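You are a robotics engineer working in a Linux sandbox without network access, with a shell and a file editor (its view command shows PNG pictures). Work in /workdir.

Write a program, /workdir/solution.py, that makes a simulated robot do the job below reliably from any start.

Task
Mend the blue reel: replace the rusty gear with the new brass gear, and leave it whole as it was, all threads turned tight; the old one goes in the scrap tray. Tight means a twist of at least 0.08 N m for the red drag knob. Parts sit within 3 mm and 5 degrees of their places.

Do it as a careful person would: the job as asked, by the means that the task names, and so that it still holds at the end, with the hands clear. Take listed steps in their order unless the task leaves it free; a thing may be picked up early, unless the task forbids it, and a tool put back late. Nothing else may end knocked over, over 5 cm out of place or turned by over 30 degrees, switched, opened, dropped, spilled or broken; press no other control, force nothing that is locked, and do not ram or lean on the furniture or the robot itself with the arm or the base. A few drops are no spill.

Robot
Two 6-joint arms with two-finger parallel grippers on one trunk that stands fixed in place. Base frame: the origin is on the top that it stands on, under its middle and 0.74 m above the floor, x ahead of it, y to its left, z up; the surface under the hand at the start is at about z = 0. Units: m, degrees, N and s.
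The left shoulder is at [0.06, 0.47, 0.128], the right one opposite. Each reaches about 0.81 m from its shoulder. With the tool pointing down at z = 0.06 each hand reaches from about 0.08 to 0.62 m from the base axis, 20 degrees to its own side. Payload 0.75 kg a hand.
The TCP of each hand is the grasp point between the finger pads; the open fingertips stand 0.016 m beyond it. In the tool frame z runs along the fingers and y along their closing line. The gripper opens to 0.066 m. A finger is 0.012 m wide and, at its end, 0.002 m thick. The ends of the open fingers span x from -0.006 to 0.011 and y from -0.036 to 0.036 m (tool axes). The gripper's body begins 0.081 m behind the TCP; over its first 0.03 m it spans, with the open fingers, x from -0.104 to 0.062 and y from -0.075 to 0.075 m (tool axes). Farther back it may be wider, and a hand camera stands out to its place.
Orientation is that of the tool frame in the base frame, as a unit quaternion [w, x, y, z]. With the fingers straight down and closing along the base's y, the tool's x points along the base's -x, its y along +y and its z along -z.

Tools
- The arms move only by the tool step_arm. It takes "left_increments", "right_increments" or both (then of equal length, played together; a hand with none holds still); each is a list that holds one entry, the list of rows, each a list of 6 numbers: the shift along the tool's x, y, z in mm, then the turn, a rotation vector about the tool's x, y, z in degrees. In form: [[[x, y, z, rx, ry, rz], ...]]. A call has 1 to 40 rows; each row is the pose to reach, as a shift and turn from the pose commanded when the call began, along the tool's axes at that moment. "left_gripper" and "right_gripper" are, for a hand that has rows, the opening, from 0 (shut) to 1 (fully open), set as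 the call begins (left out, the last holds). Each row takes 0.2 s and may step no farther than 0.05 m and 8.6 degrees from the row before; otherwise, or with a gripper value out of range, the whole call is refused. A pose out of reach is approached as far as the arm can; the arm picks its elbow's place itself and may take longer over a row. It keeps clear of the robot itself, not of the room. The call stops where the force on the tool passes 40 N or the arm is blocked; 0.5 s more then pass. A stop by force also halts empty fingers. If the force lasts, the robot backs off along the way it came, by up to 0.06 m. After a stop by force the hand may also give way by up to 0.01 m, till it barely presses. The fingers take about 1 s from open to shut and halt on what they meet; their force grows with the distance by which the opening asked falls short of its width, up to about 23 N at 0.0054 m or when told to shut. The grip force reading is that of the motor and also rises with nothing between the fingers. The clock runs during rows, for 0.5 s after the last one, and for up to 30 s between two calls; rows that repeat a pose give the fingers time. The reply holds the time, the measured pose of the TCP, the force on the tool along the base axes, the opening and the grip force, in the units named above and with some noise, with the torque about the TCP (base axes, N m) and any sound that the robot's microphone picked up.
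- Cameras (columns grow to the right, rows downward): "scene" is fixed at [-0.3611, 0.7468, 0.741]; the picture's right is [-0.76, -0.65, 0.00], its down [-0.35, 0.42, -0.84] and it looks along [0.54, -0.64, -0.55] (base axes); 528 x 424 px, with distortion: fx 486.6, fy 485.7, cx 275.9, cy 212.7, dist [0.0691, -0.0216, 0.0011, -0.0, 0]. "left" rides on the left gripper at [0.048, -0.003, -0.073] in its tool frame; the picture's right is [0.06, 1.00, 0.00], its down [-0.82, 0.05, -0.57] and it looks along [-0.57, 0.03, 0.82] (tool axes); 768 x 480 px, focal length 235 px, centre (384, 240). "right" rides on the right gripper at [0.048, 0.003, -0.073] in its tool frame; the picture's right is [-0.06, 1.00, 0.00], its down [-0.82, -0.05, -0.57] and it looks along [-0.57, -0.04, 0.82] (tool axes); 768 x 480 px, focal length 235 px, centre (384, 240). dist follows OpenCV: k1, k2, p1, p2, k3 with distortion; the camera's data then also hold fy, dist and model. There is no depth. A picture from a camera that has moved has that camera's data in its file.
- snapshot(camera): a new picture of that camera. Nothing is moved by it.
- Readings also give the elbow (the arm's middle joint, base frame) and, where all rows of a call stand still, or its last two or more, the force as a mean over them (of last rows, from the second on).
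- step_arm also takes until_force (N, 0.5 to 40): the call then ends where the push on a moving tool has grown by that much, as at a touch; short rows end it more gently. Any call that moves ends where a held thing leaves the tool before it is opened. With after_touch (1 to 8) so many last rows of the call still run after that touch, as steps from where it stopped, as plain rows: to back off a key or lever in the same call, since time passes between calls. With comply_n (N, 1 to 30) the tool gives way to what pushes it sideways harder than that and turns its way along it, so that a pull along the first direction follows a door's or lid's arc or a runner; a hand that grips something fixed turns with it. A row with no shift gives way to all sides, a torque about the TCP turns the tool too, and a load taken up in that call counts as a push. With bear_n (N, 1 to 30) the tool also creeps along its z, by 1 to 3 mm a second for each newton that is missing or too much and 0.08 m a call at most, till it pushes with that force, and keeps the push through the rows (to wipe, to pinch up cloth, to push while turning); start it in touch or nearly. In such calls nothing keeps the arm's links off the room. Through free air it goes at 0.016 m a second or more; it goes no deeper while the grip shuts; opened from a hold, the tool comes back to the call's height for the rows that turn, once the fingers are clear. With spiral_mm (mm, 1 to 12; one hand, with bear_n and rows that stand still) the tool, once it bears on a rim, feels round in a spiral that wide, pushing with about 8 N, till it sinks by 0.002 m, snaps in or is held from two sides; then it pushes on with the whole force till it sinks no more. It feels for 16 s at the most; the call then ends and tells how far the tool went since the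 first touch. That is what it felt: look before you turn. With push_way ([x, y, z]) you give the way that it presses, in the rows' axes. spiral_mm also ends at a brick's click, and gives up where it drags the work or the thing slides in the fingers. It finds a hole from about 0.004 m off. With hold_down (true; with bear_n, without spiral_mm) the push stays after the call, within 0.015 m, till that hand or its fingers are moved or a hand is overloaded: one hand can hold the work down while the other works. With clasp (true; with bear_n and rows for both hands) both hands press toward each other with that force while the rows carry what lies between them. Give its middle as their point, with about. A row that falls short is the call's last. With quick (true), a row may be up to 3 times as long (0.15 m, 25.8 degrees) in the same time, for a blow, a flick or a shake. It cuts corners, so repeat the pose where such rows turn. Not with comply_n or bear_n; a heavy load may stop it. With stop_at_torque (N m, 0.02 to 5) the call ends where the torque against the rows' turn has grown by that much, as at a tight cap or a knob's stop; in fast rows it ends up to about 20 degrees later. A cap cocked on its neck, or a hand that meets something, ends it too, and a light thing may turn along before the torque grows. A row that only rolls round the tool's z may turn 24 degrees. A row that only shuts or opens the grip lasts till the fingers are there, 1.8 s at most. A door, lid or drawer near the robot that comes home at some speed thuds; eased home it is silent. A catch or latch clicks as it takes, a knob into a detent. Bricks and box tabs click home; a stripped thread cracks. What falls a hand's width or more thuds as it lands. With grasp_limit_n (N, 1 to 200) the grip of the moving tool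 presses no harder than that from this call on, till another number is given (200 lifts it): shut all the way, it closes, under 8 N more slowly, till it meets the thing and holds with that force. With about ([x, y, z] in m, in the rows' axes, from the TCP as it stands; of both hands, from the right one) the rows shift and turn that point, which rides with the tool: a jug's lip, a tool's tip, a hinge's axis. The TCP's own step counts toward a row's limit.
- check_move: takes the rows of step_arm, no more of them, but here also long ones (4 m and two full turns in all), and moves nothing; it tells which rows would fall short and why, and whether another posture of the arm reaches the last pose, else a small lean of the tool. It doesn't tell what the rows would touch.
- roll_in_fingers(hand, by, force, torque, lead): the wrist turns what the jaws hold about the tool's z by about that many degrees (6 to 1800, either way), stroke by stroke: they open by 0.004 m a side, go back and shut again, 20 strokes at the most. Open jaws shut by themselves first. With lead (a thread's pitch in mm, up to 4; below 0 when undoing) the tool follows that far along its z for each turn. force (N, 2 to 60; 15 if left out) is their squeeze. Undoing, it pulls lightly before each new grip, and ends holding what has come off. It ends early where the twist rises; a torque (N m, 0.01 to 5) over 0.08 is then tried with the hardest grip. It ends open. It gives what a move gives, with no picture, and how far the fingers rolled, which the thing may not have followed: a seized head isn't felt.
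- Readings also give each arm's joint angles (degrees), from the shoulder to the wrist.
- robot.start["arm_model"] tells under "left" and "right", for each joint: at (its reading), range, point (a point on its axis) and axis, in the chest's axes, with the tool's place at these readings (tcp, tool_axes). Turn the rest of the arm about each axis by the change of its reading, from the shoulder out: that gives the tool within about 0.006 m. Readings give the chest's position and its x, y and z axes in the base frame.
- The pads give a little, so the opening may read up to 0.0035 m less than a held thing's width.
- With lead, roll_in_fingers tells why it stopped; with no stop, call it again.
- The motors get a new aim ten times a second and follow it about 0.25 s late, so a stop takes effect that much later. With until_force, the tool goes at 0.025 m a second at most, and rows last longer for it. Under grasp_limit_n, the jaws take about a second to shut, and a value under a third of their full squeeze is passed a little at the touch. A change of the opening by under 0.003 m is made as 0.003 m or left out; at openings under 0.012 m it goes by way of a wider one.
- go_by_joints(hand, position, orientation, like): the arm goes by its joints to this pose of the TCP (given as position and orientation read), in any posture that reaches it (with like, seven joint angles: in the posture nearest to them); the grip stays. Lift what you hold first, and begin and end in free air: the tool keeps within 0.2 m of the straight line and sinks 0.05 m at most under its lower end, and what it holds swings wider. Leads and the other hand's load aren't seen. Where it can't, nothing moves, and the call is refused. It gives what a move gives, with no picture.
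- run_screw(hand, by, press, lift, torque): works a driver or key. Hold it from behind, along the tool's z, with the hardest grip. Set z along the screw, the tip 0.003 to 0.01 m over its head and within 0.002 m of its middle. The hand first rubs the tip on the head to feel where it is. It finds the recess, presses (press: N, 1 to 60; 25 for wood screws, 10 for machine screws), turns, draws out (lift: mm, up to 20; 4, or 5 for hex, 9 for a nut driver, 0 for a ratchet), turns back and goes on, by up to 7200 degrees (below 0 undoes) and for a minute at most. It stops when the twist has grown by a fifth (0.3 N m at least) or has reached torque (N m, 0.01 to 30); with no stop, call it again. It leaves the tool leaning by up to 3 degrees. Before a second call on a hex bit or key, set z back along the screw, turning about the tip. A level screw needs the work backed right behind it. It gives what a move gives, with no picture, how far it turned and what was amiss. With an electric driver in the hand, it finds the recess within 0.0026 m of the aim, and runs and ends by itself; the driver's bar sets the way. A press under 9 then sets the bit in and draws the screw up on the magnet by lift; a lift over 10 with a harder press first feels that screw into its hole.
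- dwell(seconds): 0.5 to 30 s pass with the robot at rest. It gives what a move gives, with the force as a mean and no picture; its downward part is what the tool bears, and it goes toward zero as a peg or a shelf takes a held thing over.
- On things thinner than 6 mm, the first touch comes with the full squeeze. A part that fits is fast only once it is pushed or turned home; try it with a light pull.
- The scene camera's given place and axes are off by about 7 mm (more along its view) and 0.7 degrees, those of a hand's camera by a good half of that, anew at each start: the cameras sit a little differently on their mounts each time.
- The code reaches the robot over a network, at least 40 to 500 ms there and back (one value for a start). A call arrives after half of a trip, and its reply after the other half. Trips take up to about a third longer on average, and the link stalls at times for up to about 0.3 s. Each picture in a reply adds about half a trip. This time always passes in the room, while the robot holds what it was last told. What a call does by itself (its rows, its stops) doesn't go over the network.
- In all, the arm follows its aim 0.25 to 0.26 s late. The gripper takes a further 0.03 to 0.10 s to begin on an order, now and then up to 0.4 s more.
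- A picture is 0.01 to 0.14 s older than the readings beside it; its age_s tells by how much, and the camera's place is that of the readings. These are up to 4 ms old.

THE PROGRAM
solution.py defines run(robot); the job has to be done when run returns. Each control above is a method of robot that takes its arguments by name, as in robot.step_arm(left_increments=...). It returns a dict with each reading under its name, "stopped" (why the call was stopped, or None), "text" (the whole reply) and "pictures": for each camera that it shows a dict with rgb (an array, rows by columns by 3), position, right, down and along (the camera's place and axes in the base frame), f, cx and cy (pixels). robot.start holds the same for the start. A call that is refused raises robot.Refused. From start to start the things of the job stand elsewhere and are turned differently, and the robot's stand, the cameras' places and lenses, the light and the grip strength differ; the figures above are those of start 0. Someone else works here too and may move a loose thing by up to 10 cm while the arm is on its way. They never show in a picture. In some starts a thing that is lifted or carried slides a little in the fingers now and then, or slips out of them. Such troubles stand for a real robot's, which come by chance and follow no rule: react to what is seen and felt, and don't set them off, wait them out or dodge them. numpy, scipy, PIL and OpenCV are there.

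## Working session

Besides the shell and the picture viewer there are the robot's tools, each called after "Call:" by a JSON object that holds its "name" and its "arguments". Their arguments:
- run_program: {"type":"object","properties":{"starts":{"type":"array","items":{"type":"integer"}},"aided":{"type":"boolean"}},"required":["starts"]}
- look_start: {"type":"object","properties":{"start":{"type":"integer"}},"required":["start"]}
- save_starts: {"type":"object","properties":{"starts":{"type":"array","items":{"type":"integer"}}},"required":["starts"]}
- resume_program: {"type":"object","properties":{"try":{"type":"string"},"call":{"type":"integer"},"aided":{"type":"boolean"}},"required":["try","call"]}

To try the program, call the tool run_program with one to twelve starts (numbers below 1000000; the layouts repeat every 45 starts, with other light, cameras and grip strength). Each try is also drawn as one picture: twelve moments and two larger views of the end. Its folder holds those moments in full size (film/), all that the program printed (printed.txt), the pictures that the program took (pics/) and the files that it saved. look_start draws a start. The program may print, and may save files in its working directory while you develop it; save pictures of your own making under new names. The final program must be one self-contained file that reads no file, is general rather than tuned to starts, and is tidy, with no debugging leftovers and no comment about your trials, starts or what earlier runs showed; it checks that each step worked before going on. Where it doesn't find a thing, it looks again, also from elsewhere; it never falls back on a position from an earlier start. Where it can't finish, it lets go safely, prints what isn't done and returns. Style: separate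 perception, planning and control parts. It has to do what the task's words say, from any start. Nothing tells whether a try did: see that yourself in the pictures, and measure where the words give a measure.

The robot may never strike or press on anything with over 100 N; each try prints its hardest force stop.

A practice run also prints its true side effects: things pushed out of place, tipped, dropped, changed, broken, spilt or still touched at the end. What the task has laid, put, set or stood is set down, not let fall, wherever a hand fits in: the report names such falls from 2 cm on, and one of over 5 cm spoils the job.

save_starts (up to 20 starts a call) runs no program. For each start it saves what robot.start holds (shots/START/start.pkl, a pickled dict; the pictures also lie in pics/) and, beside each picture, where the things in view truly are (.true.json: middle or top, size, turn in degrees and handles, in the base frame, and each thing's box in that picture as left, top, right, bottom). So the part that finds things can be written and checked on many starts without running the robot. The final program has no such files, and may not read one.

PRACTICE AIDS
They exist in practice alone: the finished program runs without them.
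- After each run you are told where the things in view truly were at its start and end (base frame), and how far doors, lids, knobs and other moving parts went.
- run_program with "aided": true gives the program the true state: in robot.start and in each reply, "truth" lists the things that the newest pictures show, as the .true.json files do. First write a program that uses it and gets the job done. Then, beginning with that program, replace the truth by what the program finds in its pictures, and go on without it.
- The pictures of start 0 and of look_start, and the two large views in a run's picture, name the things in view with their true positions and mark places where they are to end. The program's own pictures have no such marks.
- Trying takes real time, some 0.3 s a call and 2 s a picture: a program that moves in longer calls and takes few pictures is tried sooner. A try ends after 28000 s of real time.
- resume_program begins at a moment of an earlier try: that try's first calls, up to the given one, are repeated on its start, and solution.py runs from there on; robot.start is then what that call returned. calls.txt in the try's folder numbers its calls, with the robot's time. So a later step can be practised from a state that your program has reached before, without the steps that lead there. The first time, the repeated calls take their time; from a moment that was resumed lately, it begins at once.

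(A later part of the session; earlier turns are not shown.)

```bash
cd /workdir; cat src/d_plan.py src/e_hand.py
```

```text
# =============================================================================
# Planning: grasps and places with room for the hand
# =============================================================================

PAD = np.array([1.5, 0.0, 11.0]) * MM       # the point between the pads that takes a part, in the tool frame
FINGER_END = np.array([[-2.5, 0.0, 16.0], [8.5, 0.0, 16.0]]) * MM
CAMERA = np.array([48.0, 0.0, -73.0]) * MM
HOVER = 0.06
TIGHT_SPARE = 0.009         # by how much the fingers open wider than a part where there is little room
LEAN_RANGE = (-36, 48)      # how far the fingers can lean before the gripper's body nears the bench
FALLEN = 20                 # the tilt from which a part no longer counts as standing


class Room:
    """How far each place over the bench is from the things that stand on it."""

    CORNER, CELL, SHAPE = np.array([-0.15, -0.75, 0.008]), np.array([0.006, 0.006, 0.01]), (130, 250, 28)

    def __init__(self, bench):
        self.bench = bench
        self.grid = self.CORNER + np.moveaxis(np.indices(self.SHAPE), 0, -1) * self.CELL
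        self.floor, self.heights = self.grid[:, :, 0], self.grid[0, 0, :, 2]
        self.standing, self.board = bench.solid_cells(self.grid)
        self.distances = None

    def carve(self, views):
        """Free what further views see through, and what is over that."""
        self.standing[self.standing] = ~self.bench.sees_through(self.grid[self.standing], views)
        self.standing = np.logical_and.accumulate(self.standing, 2)

    def column(self, point, radius):
        return span(self.floor, point) < radius

    def update(self, cradle, tray, taken, freed=None):
        """Work out the distances with upright cylinders (middle, radius, extent) added, and one left out with its floor."""
        solid, floor = self.standing.copy(), -1.0
        solid[cradle.covers(self.floor, 0.025)] = False
        if freed:
            middle, radius, extent = freed
            solid[self.column(middle, radius + 0.01)] = False
            floor = middle[2] - extent + 0.005
        if tray:
            beyond = tray.beyond(self.floor)
            solid[beyond < 0.018] = False
            solid[np.abs(beyond) < 0.004] = self.heights < Tray.HEIGHT
        for middle, radius, extent in taken:
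            solid[self.column(middle, radius + 0.002)] |= self.heights < middle[2] + extent
        solid |= self.board
        outside, inside = (distance_transform_edt(cells, sampling=self.CELL) for cells in (~solid, solid))
        self.distances = np.where(solid, self.CELL[0] / 2 - inside, outside - self.CELL[0] / 2)
        near = self.column(cradle.tip, 0.2)
        self.distances[near] = np.minimum(self.distances[near], cradle.distance(self.grid[near], floor))

    def clearance(self, points):
        """The least distance of a cloud of points, or of each of several, from anything; below zero inside."""
        cells = np.moveaxis((points - self.CORNER) / self.CELL, -1, 0)
        above = np.maximum(cells[2] - self.SHAPE[2] + 1, 0) * self.CELL[2]
        return (map_coordinates(self.distances, cells, order=1, mode='nearest') + above).min(-1)


def hand_hull(gap, step=0.024):
    """Points about a step apart on the fingers, the camera, the gripper's body and the wrist, in the tool frame."""
    def spaced(first, last):
        return np.linspace(first, last, round((last - first) / step) + 1)

    fingers = [[x, side * (gap / 2 + thickness), 0.016 - depth] for depth in spaced(0, 0.12) * 0.65 for side in (-1, 1)
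               for x in (-0.004 - 0.17 * depth, 0.009 + 0.17 * depth) for thickness in (0.002, 0.003 + 0.45 * depth)]
    camera = [[x, y, -0.074 + 0.6 * (x - 0.048)] for x in spaced(0.03, 0.068) for y in spaced(-0.023, 0.023)]
    body = [[x, y, z] for x in spaced(-0.104, 0.062) for y in spaced(-0.075, 0.075)
            for z in (-0.081, -0.115) if z > -0.1 or abs(y) > 0.07 or x < -0.1 or x > 0.06]
    return np.concatenate([fingers, camera, body] + [circle(0.06) - back * UP for back in (0.145, 0.18, 0.215)])


def way_in(pose, hull, back):
    """The points of a hull as it comes down from above to a pose, for the last part along the fingers."""
    poses = [drawn_back(pose, way) for way in np.arange(0, back + MM, 0.02)]
    return np.concatenate([apply(one, hull) for one in poses + [raised(poses[-1], up) for up in (0.03, 0.06, 0.1)]])


def over_bench(pose, level):
    """The tool pose, raised if need be to keep the ends of the fingers over a level."""
    return raised(pose, max(level - apply(pose, FINGER_END)[:, 2].min(), 0))


def grasp_pose(part, pose, heading, lean):
    """The tool pose that holds a part which lies at this pose."""
    rotation = pointing_down(np.zeros(3), heading, -lean)[:3, :3]
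    point = apply(pose, (part.hold if tilt_of(pose) < FALLEN else part.waist) * UP)
    return over_bench(make_pose(rotation, point - rotation @ PAD), part.middle(pose)[2] - part.extent(pose))


def choose_grasp(hand, room, part, pose, wanted, failed=()):
    """The heading and lean of a grasp with room, or None. At best the part then stands at the wanted lean."""
    hull, bearing, options = hand_hull(2 * part.radius + TIGHT_SPARE, 0.012), hand.bearing(pose[:3, 3]), []
    for spin in np.arange(-160, 161, 10 if tilt_of(pose) < FALLEN else 4):
        askew = abs(pose[:3, 2] @ turn('z', bearing + spin)[:, 1]) * (tilt_of(pose) > FALLEN)
        for lean in {wanted, 0, -18, 24, -27, 36, *LEAN_RANGE} if askew < 0.45 else ():
            grasp = grasp_pose(part, pose, bearing + spin, lean)
            clearance = room.clearance(way_in(grasp, hull, HOVER))
            standing_lean = lean + pitch_of(pose, bearing + spin)
            left_over = abs(standing_lean - np.clip(standing_lean, *LEAN_RANGE))
            failures = sum(np.linalg.norm(difference(grasp, other)) < 35 for other in failed)
            merit = (min(clearance, 0.025) + 4 * min(clearance, 0.006) - 6e-5 * abs(spin) - 1e-4 * abs(lean)
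                     - 0.05 * askew - 0.001 * left_over - 0.022 * (abs(standing_lean - wanted) > 1)
                     - 0.1 * (askew > 0.2) - 0.03 * failures)
            options += [(merit, bearing + spin, lean)] * bool(clearance > -0.0005)
    for _, heading, lean in sorted(options, reverse=True):
        if hand.can_go_down_to(grasp_pose(part, pose, heading, lean)):
            return heading, lean
    return None


def choose_opening(room, part, grasp):
    """How wide to open the fingers for a grasp."""
    tight = 2 * part.radius + TIGHT_SPARE
    return min(tight + 2 * max(room.clearance(way_in(grasp, hand_hull(tight, 0.012), HOVER)) - 0.002, 0), part.opening)


def choose_place(hand, room, part, leans, failed=()):
    """A foot for the part on bare wood near the hand, and a heading with room for these leans; or None."""
    shoulder = np.r_[hand.chain.shoulder[:2], room.bench.level]
    feet = shoulder + disc_grid(0.46, 0.012)
    feet = feet[(feet[:, 0] > 0.04) & (feet[:, 0] < 0.42) & (span(feet, shoulder) > 0.19)]
    for pose in failed:
        feet = feet[span(feet, pose[:3, 3]) > 0.08]
    feet = feet[room.bench.is_wood(feet[:, None] + circle(part.radius + 0.012)).all(1)]
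    own_room = room.clearance(feet[:, None] + circle(part.radius))
    feet, own_room = feet[own_room > 0.008], own_room[own_room > 0.008]
    bearings, options = np.array([hand.bearing(foot) for foot in feet]), []
    for heading in range(-180, 180, 15):
        hull = np.concatenate([apply(grasp_pose(part, np.eye(4), heading, lean), hand_hull(part.opening)) for lean in leans])
        clearance = np.minimum(room.clearance(feet[:, None] + hull), own_room)
        spin = np.abs((heading - bearings + 180) % 360 - 180)
        toward_shoulder = np.max([lean * np.cos(np.radians(spin)) for lean in leans], 0)
        usable = (clearance > 0.004) & (spin < 150) & (span(feet, shoulder) > 0.19 + 0.0018 * toward_shoulder)
        merit = (np.minimum(clearance, 0.022) + 0.3 * np.minimum(own_room, 0.045) - 4e-5 * spin
                 - 0.02 * span(feet, hand.position))
        options += [(merit[k], heading, feet[k]) for k in np.nonzero(usable)[0]]
    for _, heading, foot in sorted(options, key=lambda option: -option[0])[:1500]:
        if all(hand.can_go_down_to(grasp_pose(part, upright(foot), heading, lean)) for lean in leans):
            return foot, heading
    return None


def righting_leans(part, standing_lean, wanted):
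    """Pairs of leans at which to set a held part down and to take it anew; those that right it soonest come first."""
    leans = [np.clip(standing_lean, *np.multiply(LEAN_RANGE, share)) for share in (1, 0.75, 0.5, 0)]
    other_way = LEAN_RANGE[0] if standing_lean > 0 else LEAN_RANGE[1]
    pairs = [(lean, wanted) for lean in leans if abs(standing_lean - lean) < part.righting]
    pairs += [(lean, other_way * share) for share in (1, 0.75, 0) for lean in leans]
    return list(dict.fromkeys(pairs))


def choose_orbit(hand, room, top):
    """Up to four poses with room from which what lies under a point is seen closely and from different sides."""
    hull, options, chosen = hand_hull(hand.FULL_GAP), [], []
    for lean, sway, spin, aside, back in product((0, 20, -20), (0, 20, -20), range(-150, 151, 30), (0.028, 0.0),
                                                 (0.045, 0.07, 0.1, 0.14)):
        pose = hand.over(top, lean, spin, sway) @ upright([aside, 0, -back])
        sight = apply(pose, CAMERA) - top
        if room.clearance(way_in(pose, hull, 0)) > 0.012:
            slant = np.degrees(np.arccos(unit(sight)[2]))
            blocked = room.clearance(top + np.linspace(0.15, 1, 12)[:, None] * sight) < 0
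            cost = 200 * back + 0.3 * abs(slant - 30) + 25 * blocked + 0.05 * np.hypot(lean, sway)
            options.append((pose, unit(sight), cost))

    def merit(option):
        apart = [np.degrees(np.arccos(min(option[1] @ other[1], 1))) for other in chosen]
        return min(apart + [40]) - option[2]

    while options and len(chosen) < 4:
        options.sort(key=merit)
        while options and not (hand.can_go_to(options[-1][0]) and choose_height(hand, room, options[-1][0])[1] > 0):
            options.pop()
        chosen += options[-1:]
        del options[-1:]
    return [pose for pose, _, _ in chosen]


def choose_height(hand, room, pose, load=np.zeros((0, 3))):
    """How high to cross over to a pose, and the room that there is then; the load's points are in the tool frame."""
    hull, options = np.r_[hand_hull(hand.FULL_GAP), load], []
    for height in hand.TRAVEL_HEIGHT + np.array([0, 0.025, 0.05]):
        poses = [hand.model.tool(joints) for joints in hand.route(pose, height)]
        across = [room.clearance(apply(one, hull)) for one in poses if one[2, 3] > height - 0.005]
        options.append((height, min(across, default=1.0)))
        if options[-1][1] > 0.008:
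            break
    return max(options, key=lambda option: option[1])


def choose_viewpoints(hand, room, grasp):
    """Poses over a grasp from which the part is seen from two sides and, last, from the middle."""
    hull = hand_hull(hand.FULL_GAP)
    middle = max((raised(grasp, HOVER + extra) for extra in (0, 0.02, 0.04, 0.07, 0.1)),
                 key=lambda pose: min(room.clearance(apply(pose, hull)), 0.002))
    enough = min(room.clearance(apply(middle, hull)), 0.01)
    poses = [upright(turn('z', heading_of(grasp) + angle) @ [0.042, 0, 0.015]) @ middle
             for angle in (90, -90, 135, -135, 45, -45, 180, 0)]
    poses = [pose for pose in poses if room.clearance(apply(pose, hull)) >= enough and hand.can_go_to(pose)]
    if not poses:
        return [raised(middle, 0.05), middle]
    farthest = max(poses, key=lambda pose: np.linalg.norm(pose[:3, 3] - poses[0][:3, 3]))
    return [poses[0], farthest, middle]


# =============================================================================
# Control: one arm with its gripper and camera
# =============================================================================

WAIST, SHOULDER, ELBOW, FOREARM, WRIST, ROLL = range(6)


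def eased(count):
    """Parts of a way, one for each row, that start and end gently."""
    parts = np.arange(1, count + 1) / count
    return parts - 0.7 * np.sin(2 * np.pi * parts) / (2 * np.pi)


class Hand:
    """Moves an arm to true poses, making up for the friction of its joints."""

    FULL_GAP = 0.066
    TRAVEL_HEIGHT = 0.25

    def __init__(self, robot, side):
        self.robot, self.side = robot, side
        self.chain = Chain(robot.start, side)
        self.mirror = np.sign(self.chain.axes[WAIST, 2])
        self.model = ArmModel(self.chain)
        self.note(robot.start)
        self.aim = self.chain.pose(self.joints)     # the pose last commanded, in the motors' terms
        self.aim_known = False
        self.shut = False       # whether the fingers were last told to shut

    def note(self, reply):
        w, x, y, z = reply[self.side + '_orientation']
        read = make_pose(Rotation.from_quat([x, y, z, w]).as_matrix(), reply[self.side + '_position'])
        self.joints = self.chain.refine(np.array(reply[self.side + '_joint angles'])[self.chain.moving], read)
        self.gap = reply[self.side + '_finger_gap']
        self.reply = reply

    @property
    def pose(self):
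        return self.model.tool(self.joints)

    @property
    def position(self):
        return self.pose[:3, 3]

    @property
    def twist(self):
        """The torque (N m) with which the tool turns clockwise, as seen from above."""
        return -np.array(self.reply[self.side + '_ft_torque']) @ self.pose[:3, 2]

    def look(self):
        picture = self.robot.snapshot(camera=self.side)['pictures'][self.side]
        return View(picture, self.joints).correct(self.model)

    # ---- kinematics

    def bearing(self, point):
        """The heading at which the wrist stands straight over this point."""
        offset = np.asarray(point)[:2] - self.chain.shoulder[:2]
        return np.degrees(np.arctan2(offset[1], offset[0]))

    def over(self, position, lean=0.0, spin=0.0, sway=0.0):
        """The pose at this position with the fingers leaning away from the shoulder, then spun about themselves."""
        return pointing_down(position, self.bearing(position), -lean, sway) @ pose_of([0, 0, 0, 0, 0, spin])

    def solve(self, pose):
        """The joint angles of the usual posture for a pose, or None."""
        bearing = self.bearing(pose[:3, 3])
        spin = (bearing - heading_of(pose) + 180) % 360 - 180
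        joints = self.model.joints_for(pose, np.array([self.mirror * bearing, 10, 90, 0, 75, self.mirror * spin]))
        if joints is None or (np.minimum(joints - self.chain.limits[:, 0], self.chain.limits[:, 1] - joints) < 3).any():
            return None
        return joints if abs(joints[FOREARM]) < 70 and joints[ELBOW] > 25 else None

    def can_reach(self, pose):
        return self.solve(pose) is not None

    def can_go_to(self, pose):
        """Whether the pose is in reach and the way there keeps clear of the robot itself."""
        if not self.can_reach(pose):
            return False
        try:
            rows = self.rows_for([self.aim_for(joints) for joints in self.route(pose)[::-3][::-1]])
            return 'fall short' not in self.robot.check_move(**{self.side + '_increments': [rows]})['text']
        except (Trouble, self.robot.Refused):
            return False

    def can_go_down_to(self, grasp):
        """Whether a grasp can be made from above, with some room to spare toward the shoulder."""
        nearer = upright(turn('z', self.bearing(grasp[:3, 3])) @ [-0.008, 0, 0]) @ grasp
        return (all(self.can_reach(pose) for pose in (grasp, raised(grasp, HOVER), drawn_back(grasp, HOVER)))
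                and self.can_go_to(nearer))

    def solve_leaning(self, pose):
        """Joint angles for a pose, with the fingers leaning more or less if it cannot be reached as it is."""
        across = turn('z', self.bearing(pose[:3, 3]))[:, 1]
        for lean in (0, 8, -8, 16, -16, 24, -24, 32, -32, 42, -42, 55):
            joints = self.solve(displaced(pose, np.r_[0, 0, 0, across * lean]))
            if joints is not None:
                return joints
        raise Trouble(f'the {self.side} hand cannot reach {pose[:3, 3].round(3)}')

    def line(self, start, end, pace, guess):
        """Joint angles along a straight line; pace is the mean way a row."""
        step, path = difference(end, start), [guess]
        for part in eased(int(np.ceil(max(np.linalg.norm(step[:3]) * MM / pace, np.linalg.norm(step[3:]) / 4.5))) + 1):
            path.append(self.model.joints_for(displaced(start, step * part), path[-1]))
            if path[-1] is None:
                raise Trouble(f'the {self.side} hand cannot go straight to {end[:3, 3].round(3)}')
        return path[1:]

    def sweep(self, waypoints):
        """Joint angles that pass evenly from one waypoint to the next."""
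        places = np.array([self.chain.pose(joints)[:3, 3] for joints in waypoints])
        rows = np.maximum(np.linalg.norm(np.diff(places, axis=0), axis=1) / 0.027,
                          np.abs(np.diff(waypoints, axis=0)).max(1) / 5.5)
        marks = np.r_[0, np.cumsum(rows + 1e-6)]
        at = eased(int(np.ceil(marks[-1])) + 1) * marks[-1]
        return list(np.transpose([np.interp(at, marks, angles) for angles in np.transpose(waypoints)]))

    def column(self, pose, height):
        """Joint angles at steps straight over a pose, up to a height."""
        rise = height - pose[2, 3]
        count = int(np.ceil(rise / 0.04)) if rise > 2 * MM else 0
        return [self.solve_leaning(raised(pose, rise * step / count)) for step in range(1, count + 1)]

    def route(self, pose, height=TRAVEL_HEIGHT):
        """Joint angles that go up, across at a height that clears everything, and down to a pose."""
        up = [self.joints] + self.column(self.pose, height)
        down = self.column(pose, height)[::-1] + [self.solve_leaning(pose)]
        return [joints for leg in (up, [up[-1], down[0]], down) if len(leg) > 1 for joints in self.sweep(leg)]

    def arc_to(self, carried, target, free):
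        """The joint angles that bring a point riding with the tool onto the target, by the free joints alone."""
        joints = self.joints.copy()
        for _ in range(4):
            pose, jacobian = self.chain.pose_and_jacobian(joints + self.model.offsets)
            point = apply(pose, carried)
            slopes = jacobian[:3] + np.radians(np.cross(jacobian[3:].T, point - pose[:3, 3])).T / MM
            joints[free] += np.linalg.lstsq(slopes[:, free], (target - point) / MM, rcond=None)[0]
        return joints

    # ---- commands

    def aim_for(self, joints, way=0.0):
        """The aim that leaves the joints at these angles; way is +1, -1 or 0 as each rises, sinks or rests."""
        lever = np.radians(np.linalg.norm((self.chain.pose(joints)[:3, 3] - self.chain.shoulder)[:2])) / MM
        rising = np.array([-0.18, 0.105 * lever - 0.62, -0.13, -0.18, -0.22, -0.20])
        sinking = np.array([0.16, 0.27 * lever + 0.30, 0.82, 0.17, 0.25, 0.22])
        return self.chain.pose(joints - (rising + sinking) / 2 - way * (rising - sinking) / 2)

    def anchor(self):
        """Command a whole pose in free air, so that later rows count from a known one."""
        aim = self.aim_for(self.joints)
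        x, y, z, w = Rotation.from_matrix(aim[:3, :3]).as_quat()
        try:
            self.note(self.robot.go_by_joints(hand=self.side, position=aim[:3, 3].tolist(), orientation=[w, x, y, z],
                                              like=self.reply[self.side + '_joint angles']))
        except self.robot.Refused:
            return
        self.aim, self.aim_known = aim, True

    def rows_for(self, aims):
        """The aims as rows, whose turns go on counting beyond half a turn."""
        rows = [np.zeros(6)]
        for aim in aims:
            row = step_of(inv(self.aim) @ aim)
            other_way = np.r_[row[:3], row[3:] - 360 * unit(row[3:] + 1e-9)]
            rows.append(min(row, other_way, key=lambda option: np.linalg.norm(option - rows[-1])))
        return [row.tolist() for row in rows[1:]]

    def send(self, aims, gap=None, **options):
        """Play the aims as rows, split as the robot demands; returns whether a stop that was asked for came."""
        rows, last = [], self.aim
        for aim in aims:
            step = step_of(inv(last) @ aim)
            longest_turn = 23.6 if np.abs(step[:5]).max() < 1e-6 else 8.4
            parts = int(np.ceil(max(np.linalg.norm(step[:3]) / 48, np.linalg.norm(step[3:]) / longest_turn, 1)))
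            rows += [last @ pose_of(step * part / parts) for part in range(1, parts + 1)]
            last = aim
        if gap is not None:
            options[self.side + '_gripper'], self.shut = float(np.clip(gap / self.FULL_GAP, 0, 1)), gap == 0
        for first in range(0, len(rows), 40):
            batch = rows[first:first + 40]
            options[self.side + '_increments'] = [[step_of(inv(self.aim) @ aim).tolist() for aim in batch]]
            try:
                self.note(self.robot.step_arm(**options))
            except self.robot.Refused as refusal:
                raise Trouble(f'a move of the {self.side} arm was refused: {refusal}') from refusal
            self.aim = batch[-1]
            if self.reply['stopped']:
                self.aim, self.aim_known = self.aim_for(self.joints), False
                if 'stop_at_torque' in options and 'torque' in self.reply['stopped']:
                    return True
                raise Trouble(f"the {self.side} arm was stopped: {self.reply['stopped']}")
        return False

    def play(self, path, **options):
        """Follow joint angles, leading each moving joint by its lag; a joint with next to no way rests."""
        aims, reached, way = [], self.joints, np.zeros(6)
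        for joints in path:
            moving = (np.abs(joints - reached) > 0.08) | ((joints - reached) * way > 0)
            way = np.where(moving, np.sign(joints - reached), way)
            reached = np.where(moving, joints, reached)
            aims.append(self.aim_for(reached, way))
        self.send(aims, **options)

    def move(self, *poses, pace=0.022, **options):
        """Go through the poses in straight lines."""
        path, start = [], self.pose
        for pose in poses:
            path += self.line(start, pose, pace, path[-1] if path else self.joints)
            start = pose
        self.play(path, **options)

    def feel_way(self, pose):
        """Go straight to a pose by short stages, so that little is pressed or pushed; returns whether the way was free."""
        start, step = self.pose, difference(pose, self.pose)
        for part in np.linspace(0, 1, int(np.linalg.norm(step[:3]) / 22) + 2)[1:]:
            self.move(displaced(start, step * part), pace=0.01)
            if np.linalg.norm(displaced(start, step * part)[:3, 3] - self.position) > 7 * MM:
                return False
        return True

    def rise(self, height=TRAVEL_HEIGHT, back=0.0):
        """Go up to a height, after drawing back so far along the fingers."""
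        start = drawn_back(self.pose, back)
        waypoints = ([self.solve_leaning(start)] if back else []) + self.column(start, height)
        if waypoints:
            self.play(self.sweep([self.joints] + waypoints))

    def travel(self, pose, height=TRAVEL_HEIGHT, **options):
        """Go by the route to a pose in free air."""
        if not self.aim_known:
            self.rise(height)
            self.anchor()
        route = self.route(pose, height)
        self.play(route, **options)
        if np.linalg.norm(self.model.tool(route[-1])[:3, 3] - self.position) > 4 * MM:
            self.anchor()

    def reach(self, pose, tolerance, **options):
        """Come down to a pose within a sideways tolerance; after a miss, come down again with it allowed for."""
        goal = pose
        self.move(goal, pace=0.012, **options)
        for _ in range(3):
            miss = difference(pose, self.pose)[:3]
            if np.linalg.norm(miss[:2]) * MM < tolerance and -1.4 < miss[2] < 2:
                return
            if np.linalg.norm(miss) > 6:
                raise Trouble(f'something is in the way of the {self.side} hand')
            goal = displaced(goal, np.r_[0.8 * miss, 0, 0, 0])
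            self.move(raised(goal, 0.014), goal, pace=0.007)

    def relax(self):
        """Stop pressing and creeping."""
        self.send([self.aim_for(self.joints)] * 2)

    def settle(self):
        """Let the fingers come to rest, as they do after a part has slipped out."""
        self.note(self.robot.dwell(seconds=1.0))

    def set_gap(self, gap, relax=False):
        """Open or shut the fingers while the arm rests."""
        self.send([self.aim_for(self.joints) if relax else self.aim] * 3, gap=gap)

    def roll_by(self, angle, step=23.5, **options):
        """Turn the wrist alone, clockwise as seen from above; returns whether a stop that was asked for came."""
        angles = np.linspace(0, angle, int(np.ceil(abs(angle) / step)) + 2)[1:]
        return self.send([self.aim @ pose_of([0, 0, 0, 0, 0, a]) for a in angles], **options)

    def roll_to(self, angle, **options):
        return self.roll_by(angle - self.mirror * self.joints[ROLL], **options)

    def line_up(self, carried, target, tolerance=0.45 * MM):
        """Set waist and wrist so that the shoulder alone lowers a carried point onto the target.

        Joints stick and then jump, so each setting is made with a run-up and is checked by the readings."""
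        run_up, lever = np.array([0.9, 0, 0, 0, -1.6, 0]), np.array([7.5, 0, 0, 0, 3.7, 0]) * MM
        trim = np.zeros(6)
        for attempt in range(8):
            wanted = self.arc_to(carried, target, [WAIST, SHOULDER, WRIST])
            amiss = np.abs((self.joints - wanted) * lever) > tolerance * (1 + 0.15 * max(attempt - 3, 0))
            if not amiss.any():
                return
            goal, way = np.where(amiss, wanted + trim, self.joints), np.sign(run_up) * amiss
            self.send([self.aim_for(goal - run_up * amiss, -way)] * 2
                      + [self.aim_for(goal - run_up * amiss * left, way) for left in (0.55, 0.2, 0.05, 0)])
            trim -= 0.6 * np.clip(self.joints - wanted, -0.5, 0.5) * amiss

    def dip(self, carried, target):
        """Lower a carried point toward the target by the shoulder alone; returns the height that it gets to."""
        self.play(np.linspace(self.joints, self.arc_to(carried, target, [SHOULDER]), 6)[1:])
        return apply(self.pose, carried)[2]
```

```bash
cd /workdir; cat src/f_worker.py
```

```text
# =============================================================================
# Control: what one hand can do with the parts
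# =============================================================================

# Viewpoints over each half of the bench: x, y, z, lean, spin and sway.
SURVEY = {'right': [(0.30, -0.51, 0.28, -5, 0, 0), (0.21, -0.36, 0.29, -20, 0, 0), (0.13, -0.30, 0.28, -10, 55, 10),
                    (0.22, -0.22, 0.29, 22, 0, 0), (0.28, -0.28, 0.30, 0, -75, -10), (0.27, -0.15, 0.31, 10, -70, 8),
                    (0.12, -0.18, 0.27, -5, 60, -8)],
          'left': [(0.24, 0.37, 0.27, -20, 0, 0), (0.11, 0.28, 0.26, -25, 0, 8), (0.14, 0.17, 0.26, 10, -55, 10),
                   (0.29, 0.25, 0.27, 0, 65, -10), (0.30, 0.14, 0.30, 15, 55, 0), (0.28, 0.06, 0.30, 25, -30, -8),
                   (0.22, 0.10, 0.28, 15, -70, 0)]}
# Viewpoints round the knob: back toward the shoulder, up, lean and spin.
ROUND_KNOB = {'right': [(0.0, 0.075, 0, 75), (0.03, 0.06, 20, 0), (0.0, 0.075, -8, -75), (0.0, 0.05, 0, 0)],
              'left': [(0.03, 0.075, 25, 60), (0.03, 0.075, 25, -60), (0.01, 0.075, 30, -20), (0.02, 0.055, 22, 0)]}
REST = {'right': (0.22, -0.36, 0.29), 'left': (0.24, 0.36, 0.28)}
BENCH_MIDDLE = np.array([0.18, 0.0, 0.0])
KNOB_HEIGHT = 0.16          # of the knob's foot over the bench, on the whole reel
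STROKE = 165                # how far the wrist rolls to either side
STROKE_LEAD = 0.9 * MM      # how far the knob travels in one stroke
THREAD = 6 * MM             # how far it rises till it is free
TIGHT_TWIST = 0.17          # N m as read: the 0.08 asked for, the wrist's friction and a margin
FIRM_TWIST = 0.25           # N m as read, from which no more readings are needed
DIP_PATTERN = [(0, 0), (1.8, 0), (-1.8, 0), (0, 1.8), (0, -1.8), (2, 2), (-2, -2), (2, -2), (-2, 2), (3.6, 0), (-3.6, 0)]


@dataclass
class Place:
    """Where a part lies."""
    pose: np.ndarray
    side: str               # the hand that knows it
    heading: float = None   # that of the hand, if it has stood the part there
    close: bool = False     # whether the pose comes from close views


class Worker:
    """One hand with what it has seen. Each hand measures for itself, as the arms' errors differ."""

    def __init__(self, robot, side, places):
        self.hand = Hand(robot, side)
        self.places = places    # the parts that lie about, shared by both hands
        self.hints = {}         # where the parts would lie, should they go missing
        self.bench = self.points = self.room = self.cradle = self.tray = None
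        self.tip = None         # the shaft's tip
        self.reel = None        # the reel as last seen, till the hand touches or leaves it
        self.lean = 0           # how far the fingers must lean to work at the reel
        self.load = None        # the part in the fingers
        self.held = None        # its pose in the tool frame
        self.held_lean = 0      # the lean of the fingers at which it stands
        self.held_well = True   # whether it stood when it was taken, and has not turned since
        self.failed = []        # the poses at which taking or setting down has failed since it last worked

    # ---- looking

    def travel(self, pose, height=None):
        """Go to a pose in free air, with the load or else with open fingers."""
        load = apply(self.held, circle(self.load.radius)) if self.load else np.zeros((0, 3))
        height = height or (choose_height(self.hand, self.room, pose, load)[0] if self.room else Hand.TRAVEL_HEIGHT)
        self.reel = None
        self.hand.travel(pose, height, gap=None if self.load else Hand.FULL_GAP)

    def look_from(self, pose, height=None):
        self.travel(pose, height)
        return self.hand.look()

    def look_round(self, shift=(0, 0, 0)):
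        hand = self.hand
        return [self.look_from(hand.over(np.add(viewpoint[:3], shift), *viewpoint[3:])) for viewpoint in SURVEY[hand.side]]

    def survey(self, other=None):
        """Calibrate the arm, map the bench and find the reel; the other hand's points help with the map."""
        hand, views = self.hand, []
        for shift in ((0, 0, 0), (-0.02, 0.02, 0.02), (0.01, -0.02, 0.03)):
            views += self.look_round(shift)
            points = calibrate(hand.model, views)
            knob, score = search_outlines(KNOB.outlines, views, BENCH_MIDDLE + KNOB_HEIGHT * UP, 0.25, 3)
            if len(points) >= 20 and score > KNOB.good_fit:
                break
        else:
            raise Trouble(f'the {hand.side} camera does not find the reel')
        back = -turn('z', hand.bearing(knob))[:, 0]
        near = [self.look_from(hand.over(knob + way * back + up * UP, lean, spin), 0.2)
                for way, up, lean, spin in ROUND_KNOB[hand.side]]
        self.points = calibrate(hand.model, views + near)
        knob, score = fit_outlines(KNOB.outlines, near, upright(knob), 0.012, 0.004)
        if score < KNOB.good_fit:
            raise Trouble(f'the {hand.side} camera does not make out the drag knob')
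        self.tip = knob[:3, 3] + KNOB.seat * UP
        self.lean = next(lean for lean in (0, 22, 28, 34)
                         if lean == 34 or hand.can_reach(hand.over(self.tip + 0.07 * UP, lean - 2)))
        borrowed = np.zeros((0, 3)) if other is None else other.points[other.points[:, 2] > 0.015] + self.tip - other.tip
        self.bench = Bench(views + near, np.r_[self.points, borrowed])
        self.cradle, self.room = self.bench.find_cradle(self.tip), Room(self.bench)
        self.free_room()

    def view_reel(self, height):
        """Three views of the shaft from between the open fingers, which stand this high over its tip."""
        hand = self.hand
        pose = raised(hand.over(self.tip, self.lean) @ upright([0, 0, -0.015]), height) @ pose_of([0, 0, 0, 0, 0, -45])
        at_reel = span(hand.position, self.tip) < 0.02
        views = [self.look_from(pose, pose[2, 3] if at_reel else None)]
        for angle in (90, -45):
            hand.roll_by(angle)
            views.append(hand.look())
        return views

    def see_reel(self):
        """The reel as it is now. It lies loose in its cradle, so it is measured anew after each touch."""
        for height, radius in ((0.02, 0.008), (0.03, 0.025), (0.02, 0.008), (0.08, 0.11), (0.02, 0.012)):
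            if self.reel is None:
                reel = read_reel(self.view_reel(height), self.tip, radius)
                if reel:
                    self.tip, self.reel = reel.tip, reel if height < 0.025 else None
        if self.reel is None:
            raise Trouble(f'the {self.hand.side} camera does not make out the reel')
        return self.reel

    def see_tray(self):
        """Find the tray anew, as it stands loose; returns the views of it."""
        hand, bench = self.hand, self.bench
        half = np.array(REST[hand.side])
        tray = self.tray or bench.find_tray(bench.views, half, 0.32, self.tip)[0]
        for _ in range(3):
            views = [self.look_from(hand.over(np.r_[tray.middle[:2], 0.22], 0, spin)) for spin in (-80, 80)]
            found, score = bench.find_tray(views, tray.middle, 0.13, self.tip)
            if score > Tray.GOOD_FIT and span(found.middle, tray.middle) < 0.04:
                self.tray = found
                return views
            tray = found if score > Tray.GOOD_FIT else bench.find_tray(self.look_round(), half, 0.32, self.tip)[0]
        raise Trouble('the scrap tray is not to be seen')

    def known_things(self):
        """Upright cylinders (middle, radius, extent) round the parts that lie about."""
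        return [(part.middle(place.pose), part.radius + part.height / 4 * (tilt_of(place.pose) > FALLEN),
                 part.extent(place.pose)) for part, place in self.places.items()]

    def free_room(self, freed=None):
        """The room over the bench as it is now, with a cylinder left out if need be."""
        self.cradle.tip, self.cradle.spool_on = self.tip, SPOOL not in self.places
        self.room.update(self.cradle, self.tray, self.known_things(), freed)
        return self.room

    def spot(self, part, views):
        """The foot of the part if the views show it standing on the bench, or None."""
        centre = np.r_[(BENCH_MIDDLE + REST[self.hand.side])[:2] / 2, self.bench.level]
        foot, score = search_outlines(part.outlines, views, centre, 0.35, 2)
        return foot if score > part.good_fit else None

    def orbit(self, point):
        """Close views of what lies under a point, from several sides; none if there is no room for that."""
        poses = choose_orbit(self.hand, self.free_room(), point)
        views = [self.look_from(pose) for pose in poses if len(poses) > 2]
        if views:
            self.room.carve(views)
        return views

    def likely_places(self, part):
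        """Where a missing part may be: where it lay last, where something has come, where something looks like it."""
        if part in self.hints:
            yield self.hints.pop(part)
        count = len(SURVEY[self.hand.side]) + len(ROUND_KNOB[self.hand.side])
        views = [self.look_from(view.tool) for view in self.bench.views[-count:]]
        yield from self.bench.new_things(views, self.known_things() + [(self.tip - 0.027 * UP, SPOOL.radius, 0.037)])
        if SPOOL in self.places:
            yield self.tip - 0.058 * UP     # on the rotor
        foot = self.spot(part, views)
        if foot is not None:
            yield part.middle(upright(foot))

    def search(self, part):
        """Look for a part and note its place; returns whether it was found where this hand can take it."""
        for middle in self.likely_places(part):
            floor = self.cradle.floor_under(middle, self.bench.level)
            afloat = middle[2] - floor > part.radius + 0.014
            if afloat or any(span(middle, other) < radius for other, radius, _ in self.known_things()):
                continue
            views = self.orbit(part.resting(middle, floor) + part.radius * UP)
            pose, score = fit_any_pose(part, views, part.resting(middle, floor)) if views else (None, 0)
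            if score > part.fair_fit and self.cradle.distance(part.middle(pose)) > 0:
                pose = pose if tilt_of(pose) > FALLEN else part.lying(part.middle(pose), np.eye(3))
                if self.plan_grasp(part, pose):
                    self.places[part] = Place(pose, self.hand.side, close=True)
                    return True
        return False

    def examine(self, part, place, grasp):
        """The pose of a standing part, measured from close above a grasp."""
        poses = choose_viewpoints(self.hand, self.room, grasp)
        views = [self.look_from(poses[0])]
        for pose in poses[1:]:
            self.hand.move(pose)
            views.append(self.hand.look())
        pose, score = fit_outlines(part.outlines, views, upright(place.pose[:3, 3]), 0.012, 0.003 * (place.heading is None))
        if part is BRASS_GEAR:
            leaning, score = fit_outlines(part.outlines, views, pose, 0.003, 0.002, 8)
            pose = leaning if tilt_of(leaning) > 6 else pose
        if score < part.good_fit:
            raise Trouble(f'the {part.name} is not where it was')
        return pose

    def see_held(self):
        """Measure where the load sits between the fingers; returns the camera's place in the tool frame."""
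        view = self.hand.look()
        pose, score = fit_outlines(self.load.outlines, [view], self.hand.pose @ self.held, 0.007)
        if score < 0.7 * self.load.good_fit:
            raise Trouble(f'the {self.load.name} does not sit in the fingers as it should')
        self.held = inv(self.hand.pose) @ pose
        return apply(inv(self.hand.pose), view.position)

    # ---- taking

    def holds(self, part):
        return abs(self.hand.gap - (2 * part.radius - 1.3 * MM)) < 2.5 * MM

    def check_grip(self, part):
        if not self.holds(part):
            raise Trouble(f'the fingers do not hold the {part.name}')

    def plan_grasp(self, part, pose, heading=None):
        """The heading and lean at which to take a part, or None."""
        room = self.free_room((part.middle(pose), part.radius, part.extent(pose)))
        return choose_grasp(self.hand, room, part, pose, self.lean, self.failed) if heading is None else (heading, self.lean)

    def grip(self, part, pose, heading, lean, tolerance):
        """Come down round a part with the opened fingers and shut them, which squares it to their closing line."""
        hand, pitch = self.hand, pitch_of(pose, heading)
        hand.reach(grasp_pose(part, pose, heading, lean), tolerance)
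        hand.set_gap(0, relax=True)
        self.check_grip(part)
        self.failed.clear()
        self.load, self.held_lean, self.held_well = part, lean + pitch, tilt_of(pose) < FALLEN
        self.held = inv(hand.pose) @ part.lying(part.middle(pose), turn('z', heading) @ turn('y', pitch))

    def pick_up(self, part):
        """Pick a part up from its place; returns whether it is held so that it can go onto the shaft."""
        hand, place = self.hand, self.places.pop(part)
        pose = place.pose if place.close else upright(place.pose[:3, 3])
        self.hints[part] = part.middle(pose)
        grasp = self.plan_grasp(part, pose, place.heading)
        if grasp is None:
            raise Trouble(f'the {hand.side} hand cannot get at the {part.name}')
        if place.close:
            self.travel(drawn_back(grasp_pose(part, pose, *grasp), HOVER))
        else:
            pose = self.examine(part, place, grasp_pose(part, pose, *grasp))
            hand.move(drawn_back(grasp_pose(part, pose, *grasp), HOVER))
        self.failed.append(grasp_pose(part, pose, *grasp))
        hand.set_gap(choose_opening(self.room, part, self.failed[-1]) if place.close else part.opening)
        if not hand.feel_way(drawn_back(self.failed[-1], 0.02)):
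            raise Trouble(f'something is in the way to the {part.name}')
        self.grip(part, pose, *grasp, 2.2 * MM)
        hand.move(drawn_back(hand.pose, HOVER))
        self.check_grip(part)
        return grasp[1] == self.lean and tilt_of(pose) == 0

    def take_from_shaft(self, part):
        """Draw the uppermost part off the shaft."""
        hand, reel = self.hand, self.see_reel()
        foot = (reel.tip if part is SPOOL else reel.axis) + (reel.lift - part.seat) * UP
        self.reel = None
        hand.set_gap(part.opening)
        self.grip(part, upright(foot), hand.bearing(self.tip), self.lean, 1.6 * MM)
        hand.move(raised(hand.pose, self.tip[2] + 0.018 - foot[2]), pace=0.007)
        self.check_grip(part)

    # ---- putting

    def holding(self, point, target, rotation):
        """The tool pose with this rotation that brings a point of the held part to the target."""
        return make_pose(rotation, target - rotation @ apply(self.held, point))

    def let_go(self, spare):
        """Open the fingers by so much."""
        self.hand.relax()
        self.hand.set_gap(self.hand.gap + spare)
        self.load = None

    def set_down(self, foot, heading, lean):
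        """Lower the load until it is borne, and let go; returns the point on which it rests."""
        hand, part = self.hand, self.load
        turned = pointing_down(np.zeros(3), heading, -lean)
        middle = foot + part.extent(turned @ self.held) * UP
        down = over_bench(self.holding(part.height / 2 * UP, middle, turned[:3, :3]), foot[2] - 0.002)
        self.travel(raised(down, HOVER))
        self.failed.append(down)
        if hand.feel_way(raised(down, 0.012)):
            hand.move(down, pace=0.005)
        # If it is borne too soon at a second place as well, it hangs lower in the fingers than was thought.
        if hand.position[2] > down[2, 3] + 0.012 and len(self.failed) < 2:
            raise Trouble(f'something lies where the {part.name} should go')
        self.failed.clear()
        self.hints[part] = part.middle(hand.pose @ self.held)
        self.let_go(0.012)
        hand.move(raised(hand.pose, 0.025), pace=0.01)
        return np.r_[self.hints[part][:2], foot[2]]

    def put_aside(self):
        """Set the load on the bench: standing if the hand can lean so far, else turned as far as it can."""
        part, room = self.load, self.free_room()
        for leans in righting_leans(part, self.held_lean, self.lean):
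            if spot := choose_place(self.hand, room, part, set(leans), self.failed):
                foot = self.set_down(*spot, leans[0])
                if self.held_well and abs(self.held_lean - leans[0]) < FALLEN:
                    self.places[part] = Place(upright(foot), self.hand.side, spot[1] if leans[1] == self.lean else None)
                return
        raise Trouble(f'there is no free place for the {part.name}')

    def put_in_tray(self):
        """Stand the load in the middle of the tray, and look whether it lies there."""
        part, tray = self.load, self.tray
        grasp = choose_grasp(self.hand, self.free_room(), part, upright(tray.middle), self.held_lean)
        if grasp is None:
            raise Trouble('the scrap tray is out of reach')
        foot = self.set_down(tray.middle, *grasp)
        view = self.look_from(raised(grasp_pose(part, upright(foot), *grasp), HOVER), HOVER)
        pose, score = fit_outlines(part.outlines, [view], upright(foot), 0.02)
        self.see_tray()
        if score < part.good_fit or self.tray.beyond(pose[:3, 3]) > -part.radius:
            raise Trouble(f'the {part.name} is not to be seen in the tray')
        self.places[part] = Place(pose, self.hand.side)

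    def thread_on(self):
        """Find the shaft's tip with the load's bore and slip the bore over it."""
        hand, part = self.hand, self.load
        mouth = part.mouth * UP
        rotation = hand.over(self.tip, self.lean)[:3, :3]
        outward, sideways = turn('z', hand.bearing(self.tip))[:, :2].T
        self.travel(self.holding(np.zeros(3), self.tip + 0.018 * UP, rotation))
        self.check_grip(part)
        camera = self.see_held()

        # Set down beside the bore first: that tells how high the part is held.
        carried, beside = apply(self.held, mouth), self.tip + 0.0045 * sideways
        hand.move(self.holding(mouth, beside + 0.008 * UP, rotation), pace=0.01)
        excess = hand.dip(carried, beside - 0.006 * UP) - self.tip[2] + 0.4 * MM
        if excess < -0.004:
            raise Trouble(f'the {part.name} does not meet the shaft')
        sight = hand.pose[:3, :3] @ (apply(self.held, part.height / 2 * UP) - camera)
        self.held = inv(hand.pose) @ upright(-sight * excess / sight[2]) @ hand.pose @ self.held
        carried = apply(self.held, mouth)

        for along, across in DIP_PATTERN:
            target = self.tip + (along * outward + across * sideways) * MM
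            hand.move(raised(hand.pose, 0.011), self.holding(mouth, target + 0.007 * UP, rotation), pace=0.008)
            hand.line_up(carried, target)
            if hand.dip(carried, target - 0.007 * UP) < self.tip[2] - 0.0027:
                return
        raise Trouble(f'the {part.name} does not go onto the shaft')

    def slide_home(self, part):
        """Slide the held part down the shaft to its seat."""
        hand, seat = self.hand, self.tip[2] - part.seat
        for push in (0.002, 0.005, 0.009):
            hand.move(raised(hand.pose, seat - push - apply(hand.pose, self.held[:3, 3])[2]), pace=0.006)
            if apply(hand.pose, self.held[:3, 3])[2] < seat + 0.002:
                return
        raise Trouble(f'the {part.name} sticks on the shaft')

    def leave_reel(self):
        """Let go of what is on the shaft and rise clear of it."""
        self.let_go(0.014)
        self.hand.move(raised(self.hand.pose, max(self.tip[2] + 0.035 - self.hand.position[2], 0.005)), pace=0.014)

    def put_on_shaft(self):
        part = self.load
        self.thread_on()
        if part is not KNOB:
            self.slide_home(part)
        self.leave_reel()

    # ---- the drag knob

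    def take_knob(self, lift, angle):
        """Grip the knob, which stands so far over its seat, with the wrist on its axis and rolled to an angle."""
        hand = self.hand
        hand.set_gap(2 * KNOB.radius + 0.012)
        hand.roll_to(angle)
        grasp = pointing_down(self.tip + (0.7 * lift - KNOB.seat + KNOB.hold + PAD[2]) * UP, heading_of(hand.pose))
        miss = difference(hand.pose, grasp)[:3] * MM
        amiss = np.linalg.norm(miss[:2]) > 1.9 * MM or abs(miss[2]) > 1.4 * MM + 0.25 * lift
        if amiss:
            hand.move(raised(grasp, 0.012), pace=0.008)
            hand.reach(grasp, 1.4 * MM)
        hand.set_gap(0, relax=amiss)
        self.reel = None
        self.check_grip(KNOB)

    def unscrew_knob(self):
        """Turn the knob past the end of its thread."""
        lift = max(self.see_reel().lift, 0)
        for stroke in range(int(np.ceil((THREAD - lift) / STROKE_LEAD)) + 1):
            self.take_knob(min(lift + stroke * STROKE_LEAD, THREAD), STROKE)
            self.hand.roll_to(-STROKE)
        self.leave_reel()

    def run_knob_down(self):
        """Screw the knob on, slowly toward the end, until its twist rises."""
        lift = self.see_reel().lift
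        for _ in range(int(lift / STROKE_LEAD) + 3):
            self.take_knob(max(lift, 0), -STROKE)
            if self.hand.roll_to(STROKE, step=23.5 if lift > 2.5 * MM else 6, stop_at_torque=0.12):
                break
            lift -= STROKE_LEAD
        self.leave_reel()

    def tighten_knob(self):
        """Turn the knob by small steps until it is tight; returns whether it became so."""
        self.take_knob(max(self.see_reel().lift, 0), -30)
        twists, tight = [0.0], False
        while not tight and len(twists) < 45:
            self.hand.roll_by(1.3)
            twists.append(self.hand.twist)
            tight = np.mean(twists[-2:]) > FIRM_TWIST or min(twists[-5:]) > TIGHT_TWIST
        self.hand.set_gap(2 * KNOB.radius + 0.004)
        self.leave_reel()
        return tight

    # ---- after a step

    def clear_tip(self, part):
        """Take a part away that has been left cocked on the shaft's tip."""
        middle = self.tip + (part.height / 2 - part.mouth) * UP
        views = self.orbit(middle + part.radius * UP)
        if not views or (part is not KNOB and fit_outlines(
                part.outlines, views, upright(self.tip - part.seat * UP), 0.004)[1] > part.good_fit):
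            return
        pose, score = fit_any_pose(part, views, middle)
        if score > part.fair_fit and (tilt_of(pose) > 10 or span(apply(pose, part.mouth * UP), self.tip) > 0.004):
            self.places[part] = Place(pose, self.hand.side, close=True)
            self.pick_up(part)
            self.put_aside()

    def recover(self):
        """Get back to empty fingers in free air: a load is set aside, a part on the shaft is left there."""
        hand, part = self.hand, self.load
        self.reel = None
        hand.settle()
        if part is None:
            self.let_go(0.014 * hand.shut)
            return hand.rise(back=0.04 * (hand.position[2] < 0.1))
        mouth = apply(hand.pose @ self.held, part.mouth * UP)
        at_reel = span(mouth, self.tip) < 0.03 and mouth[2] > self.tip[2] - 0.08
        if at_reel and hand.gap < 0.008:
            if hand.gap > 0.003:        # the fingers have shut on the shaft and may have lifted the reel
                hand.move(raised(hand.pose, -0.01), pace=0.004)
            self.let_go(0.03)
            hand.rise()
            self.clear_tip(part)
        elif hand.gap < 0.003:
            self.load, self.hints[part] = None, np.r_[mouth[:2], self.bench.level]
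            hand.rise(back=0.04 * (hand.position[2] < 0.1))
        elif at_reel and mouth[2] < self.tip[2] - 0.004:
            self.leave_reel()
        else:
            self.held_well &= self.holds(part)
            hand.rise()
            self.put_aside()

    def rest(self):
        self.travel(self.hand.over(REST[self.hand.side], -10))
```

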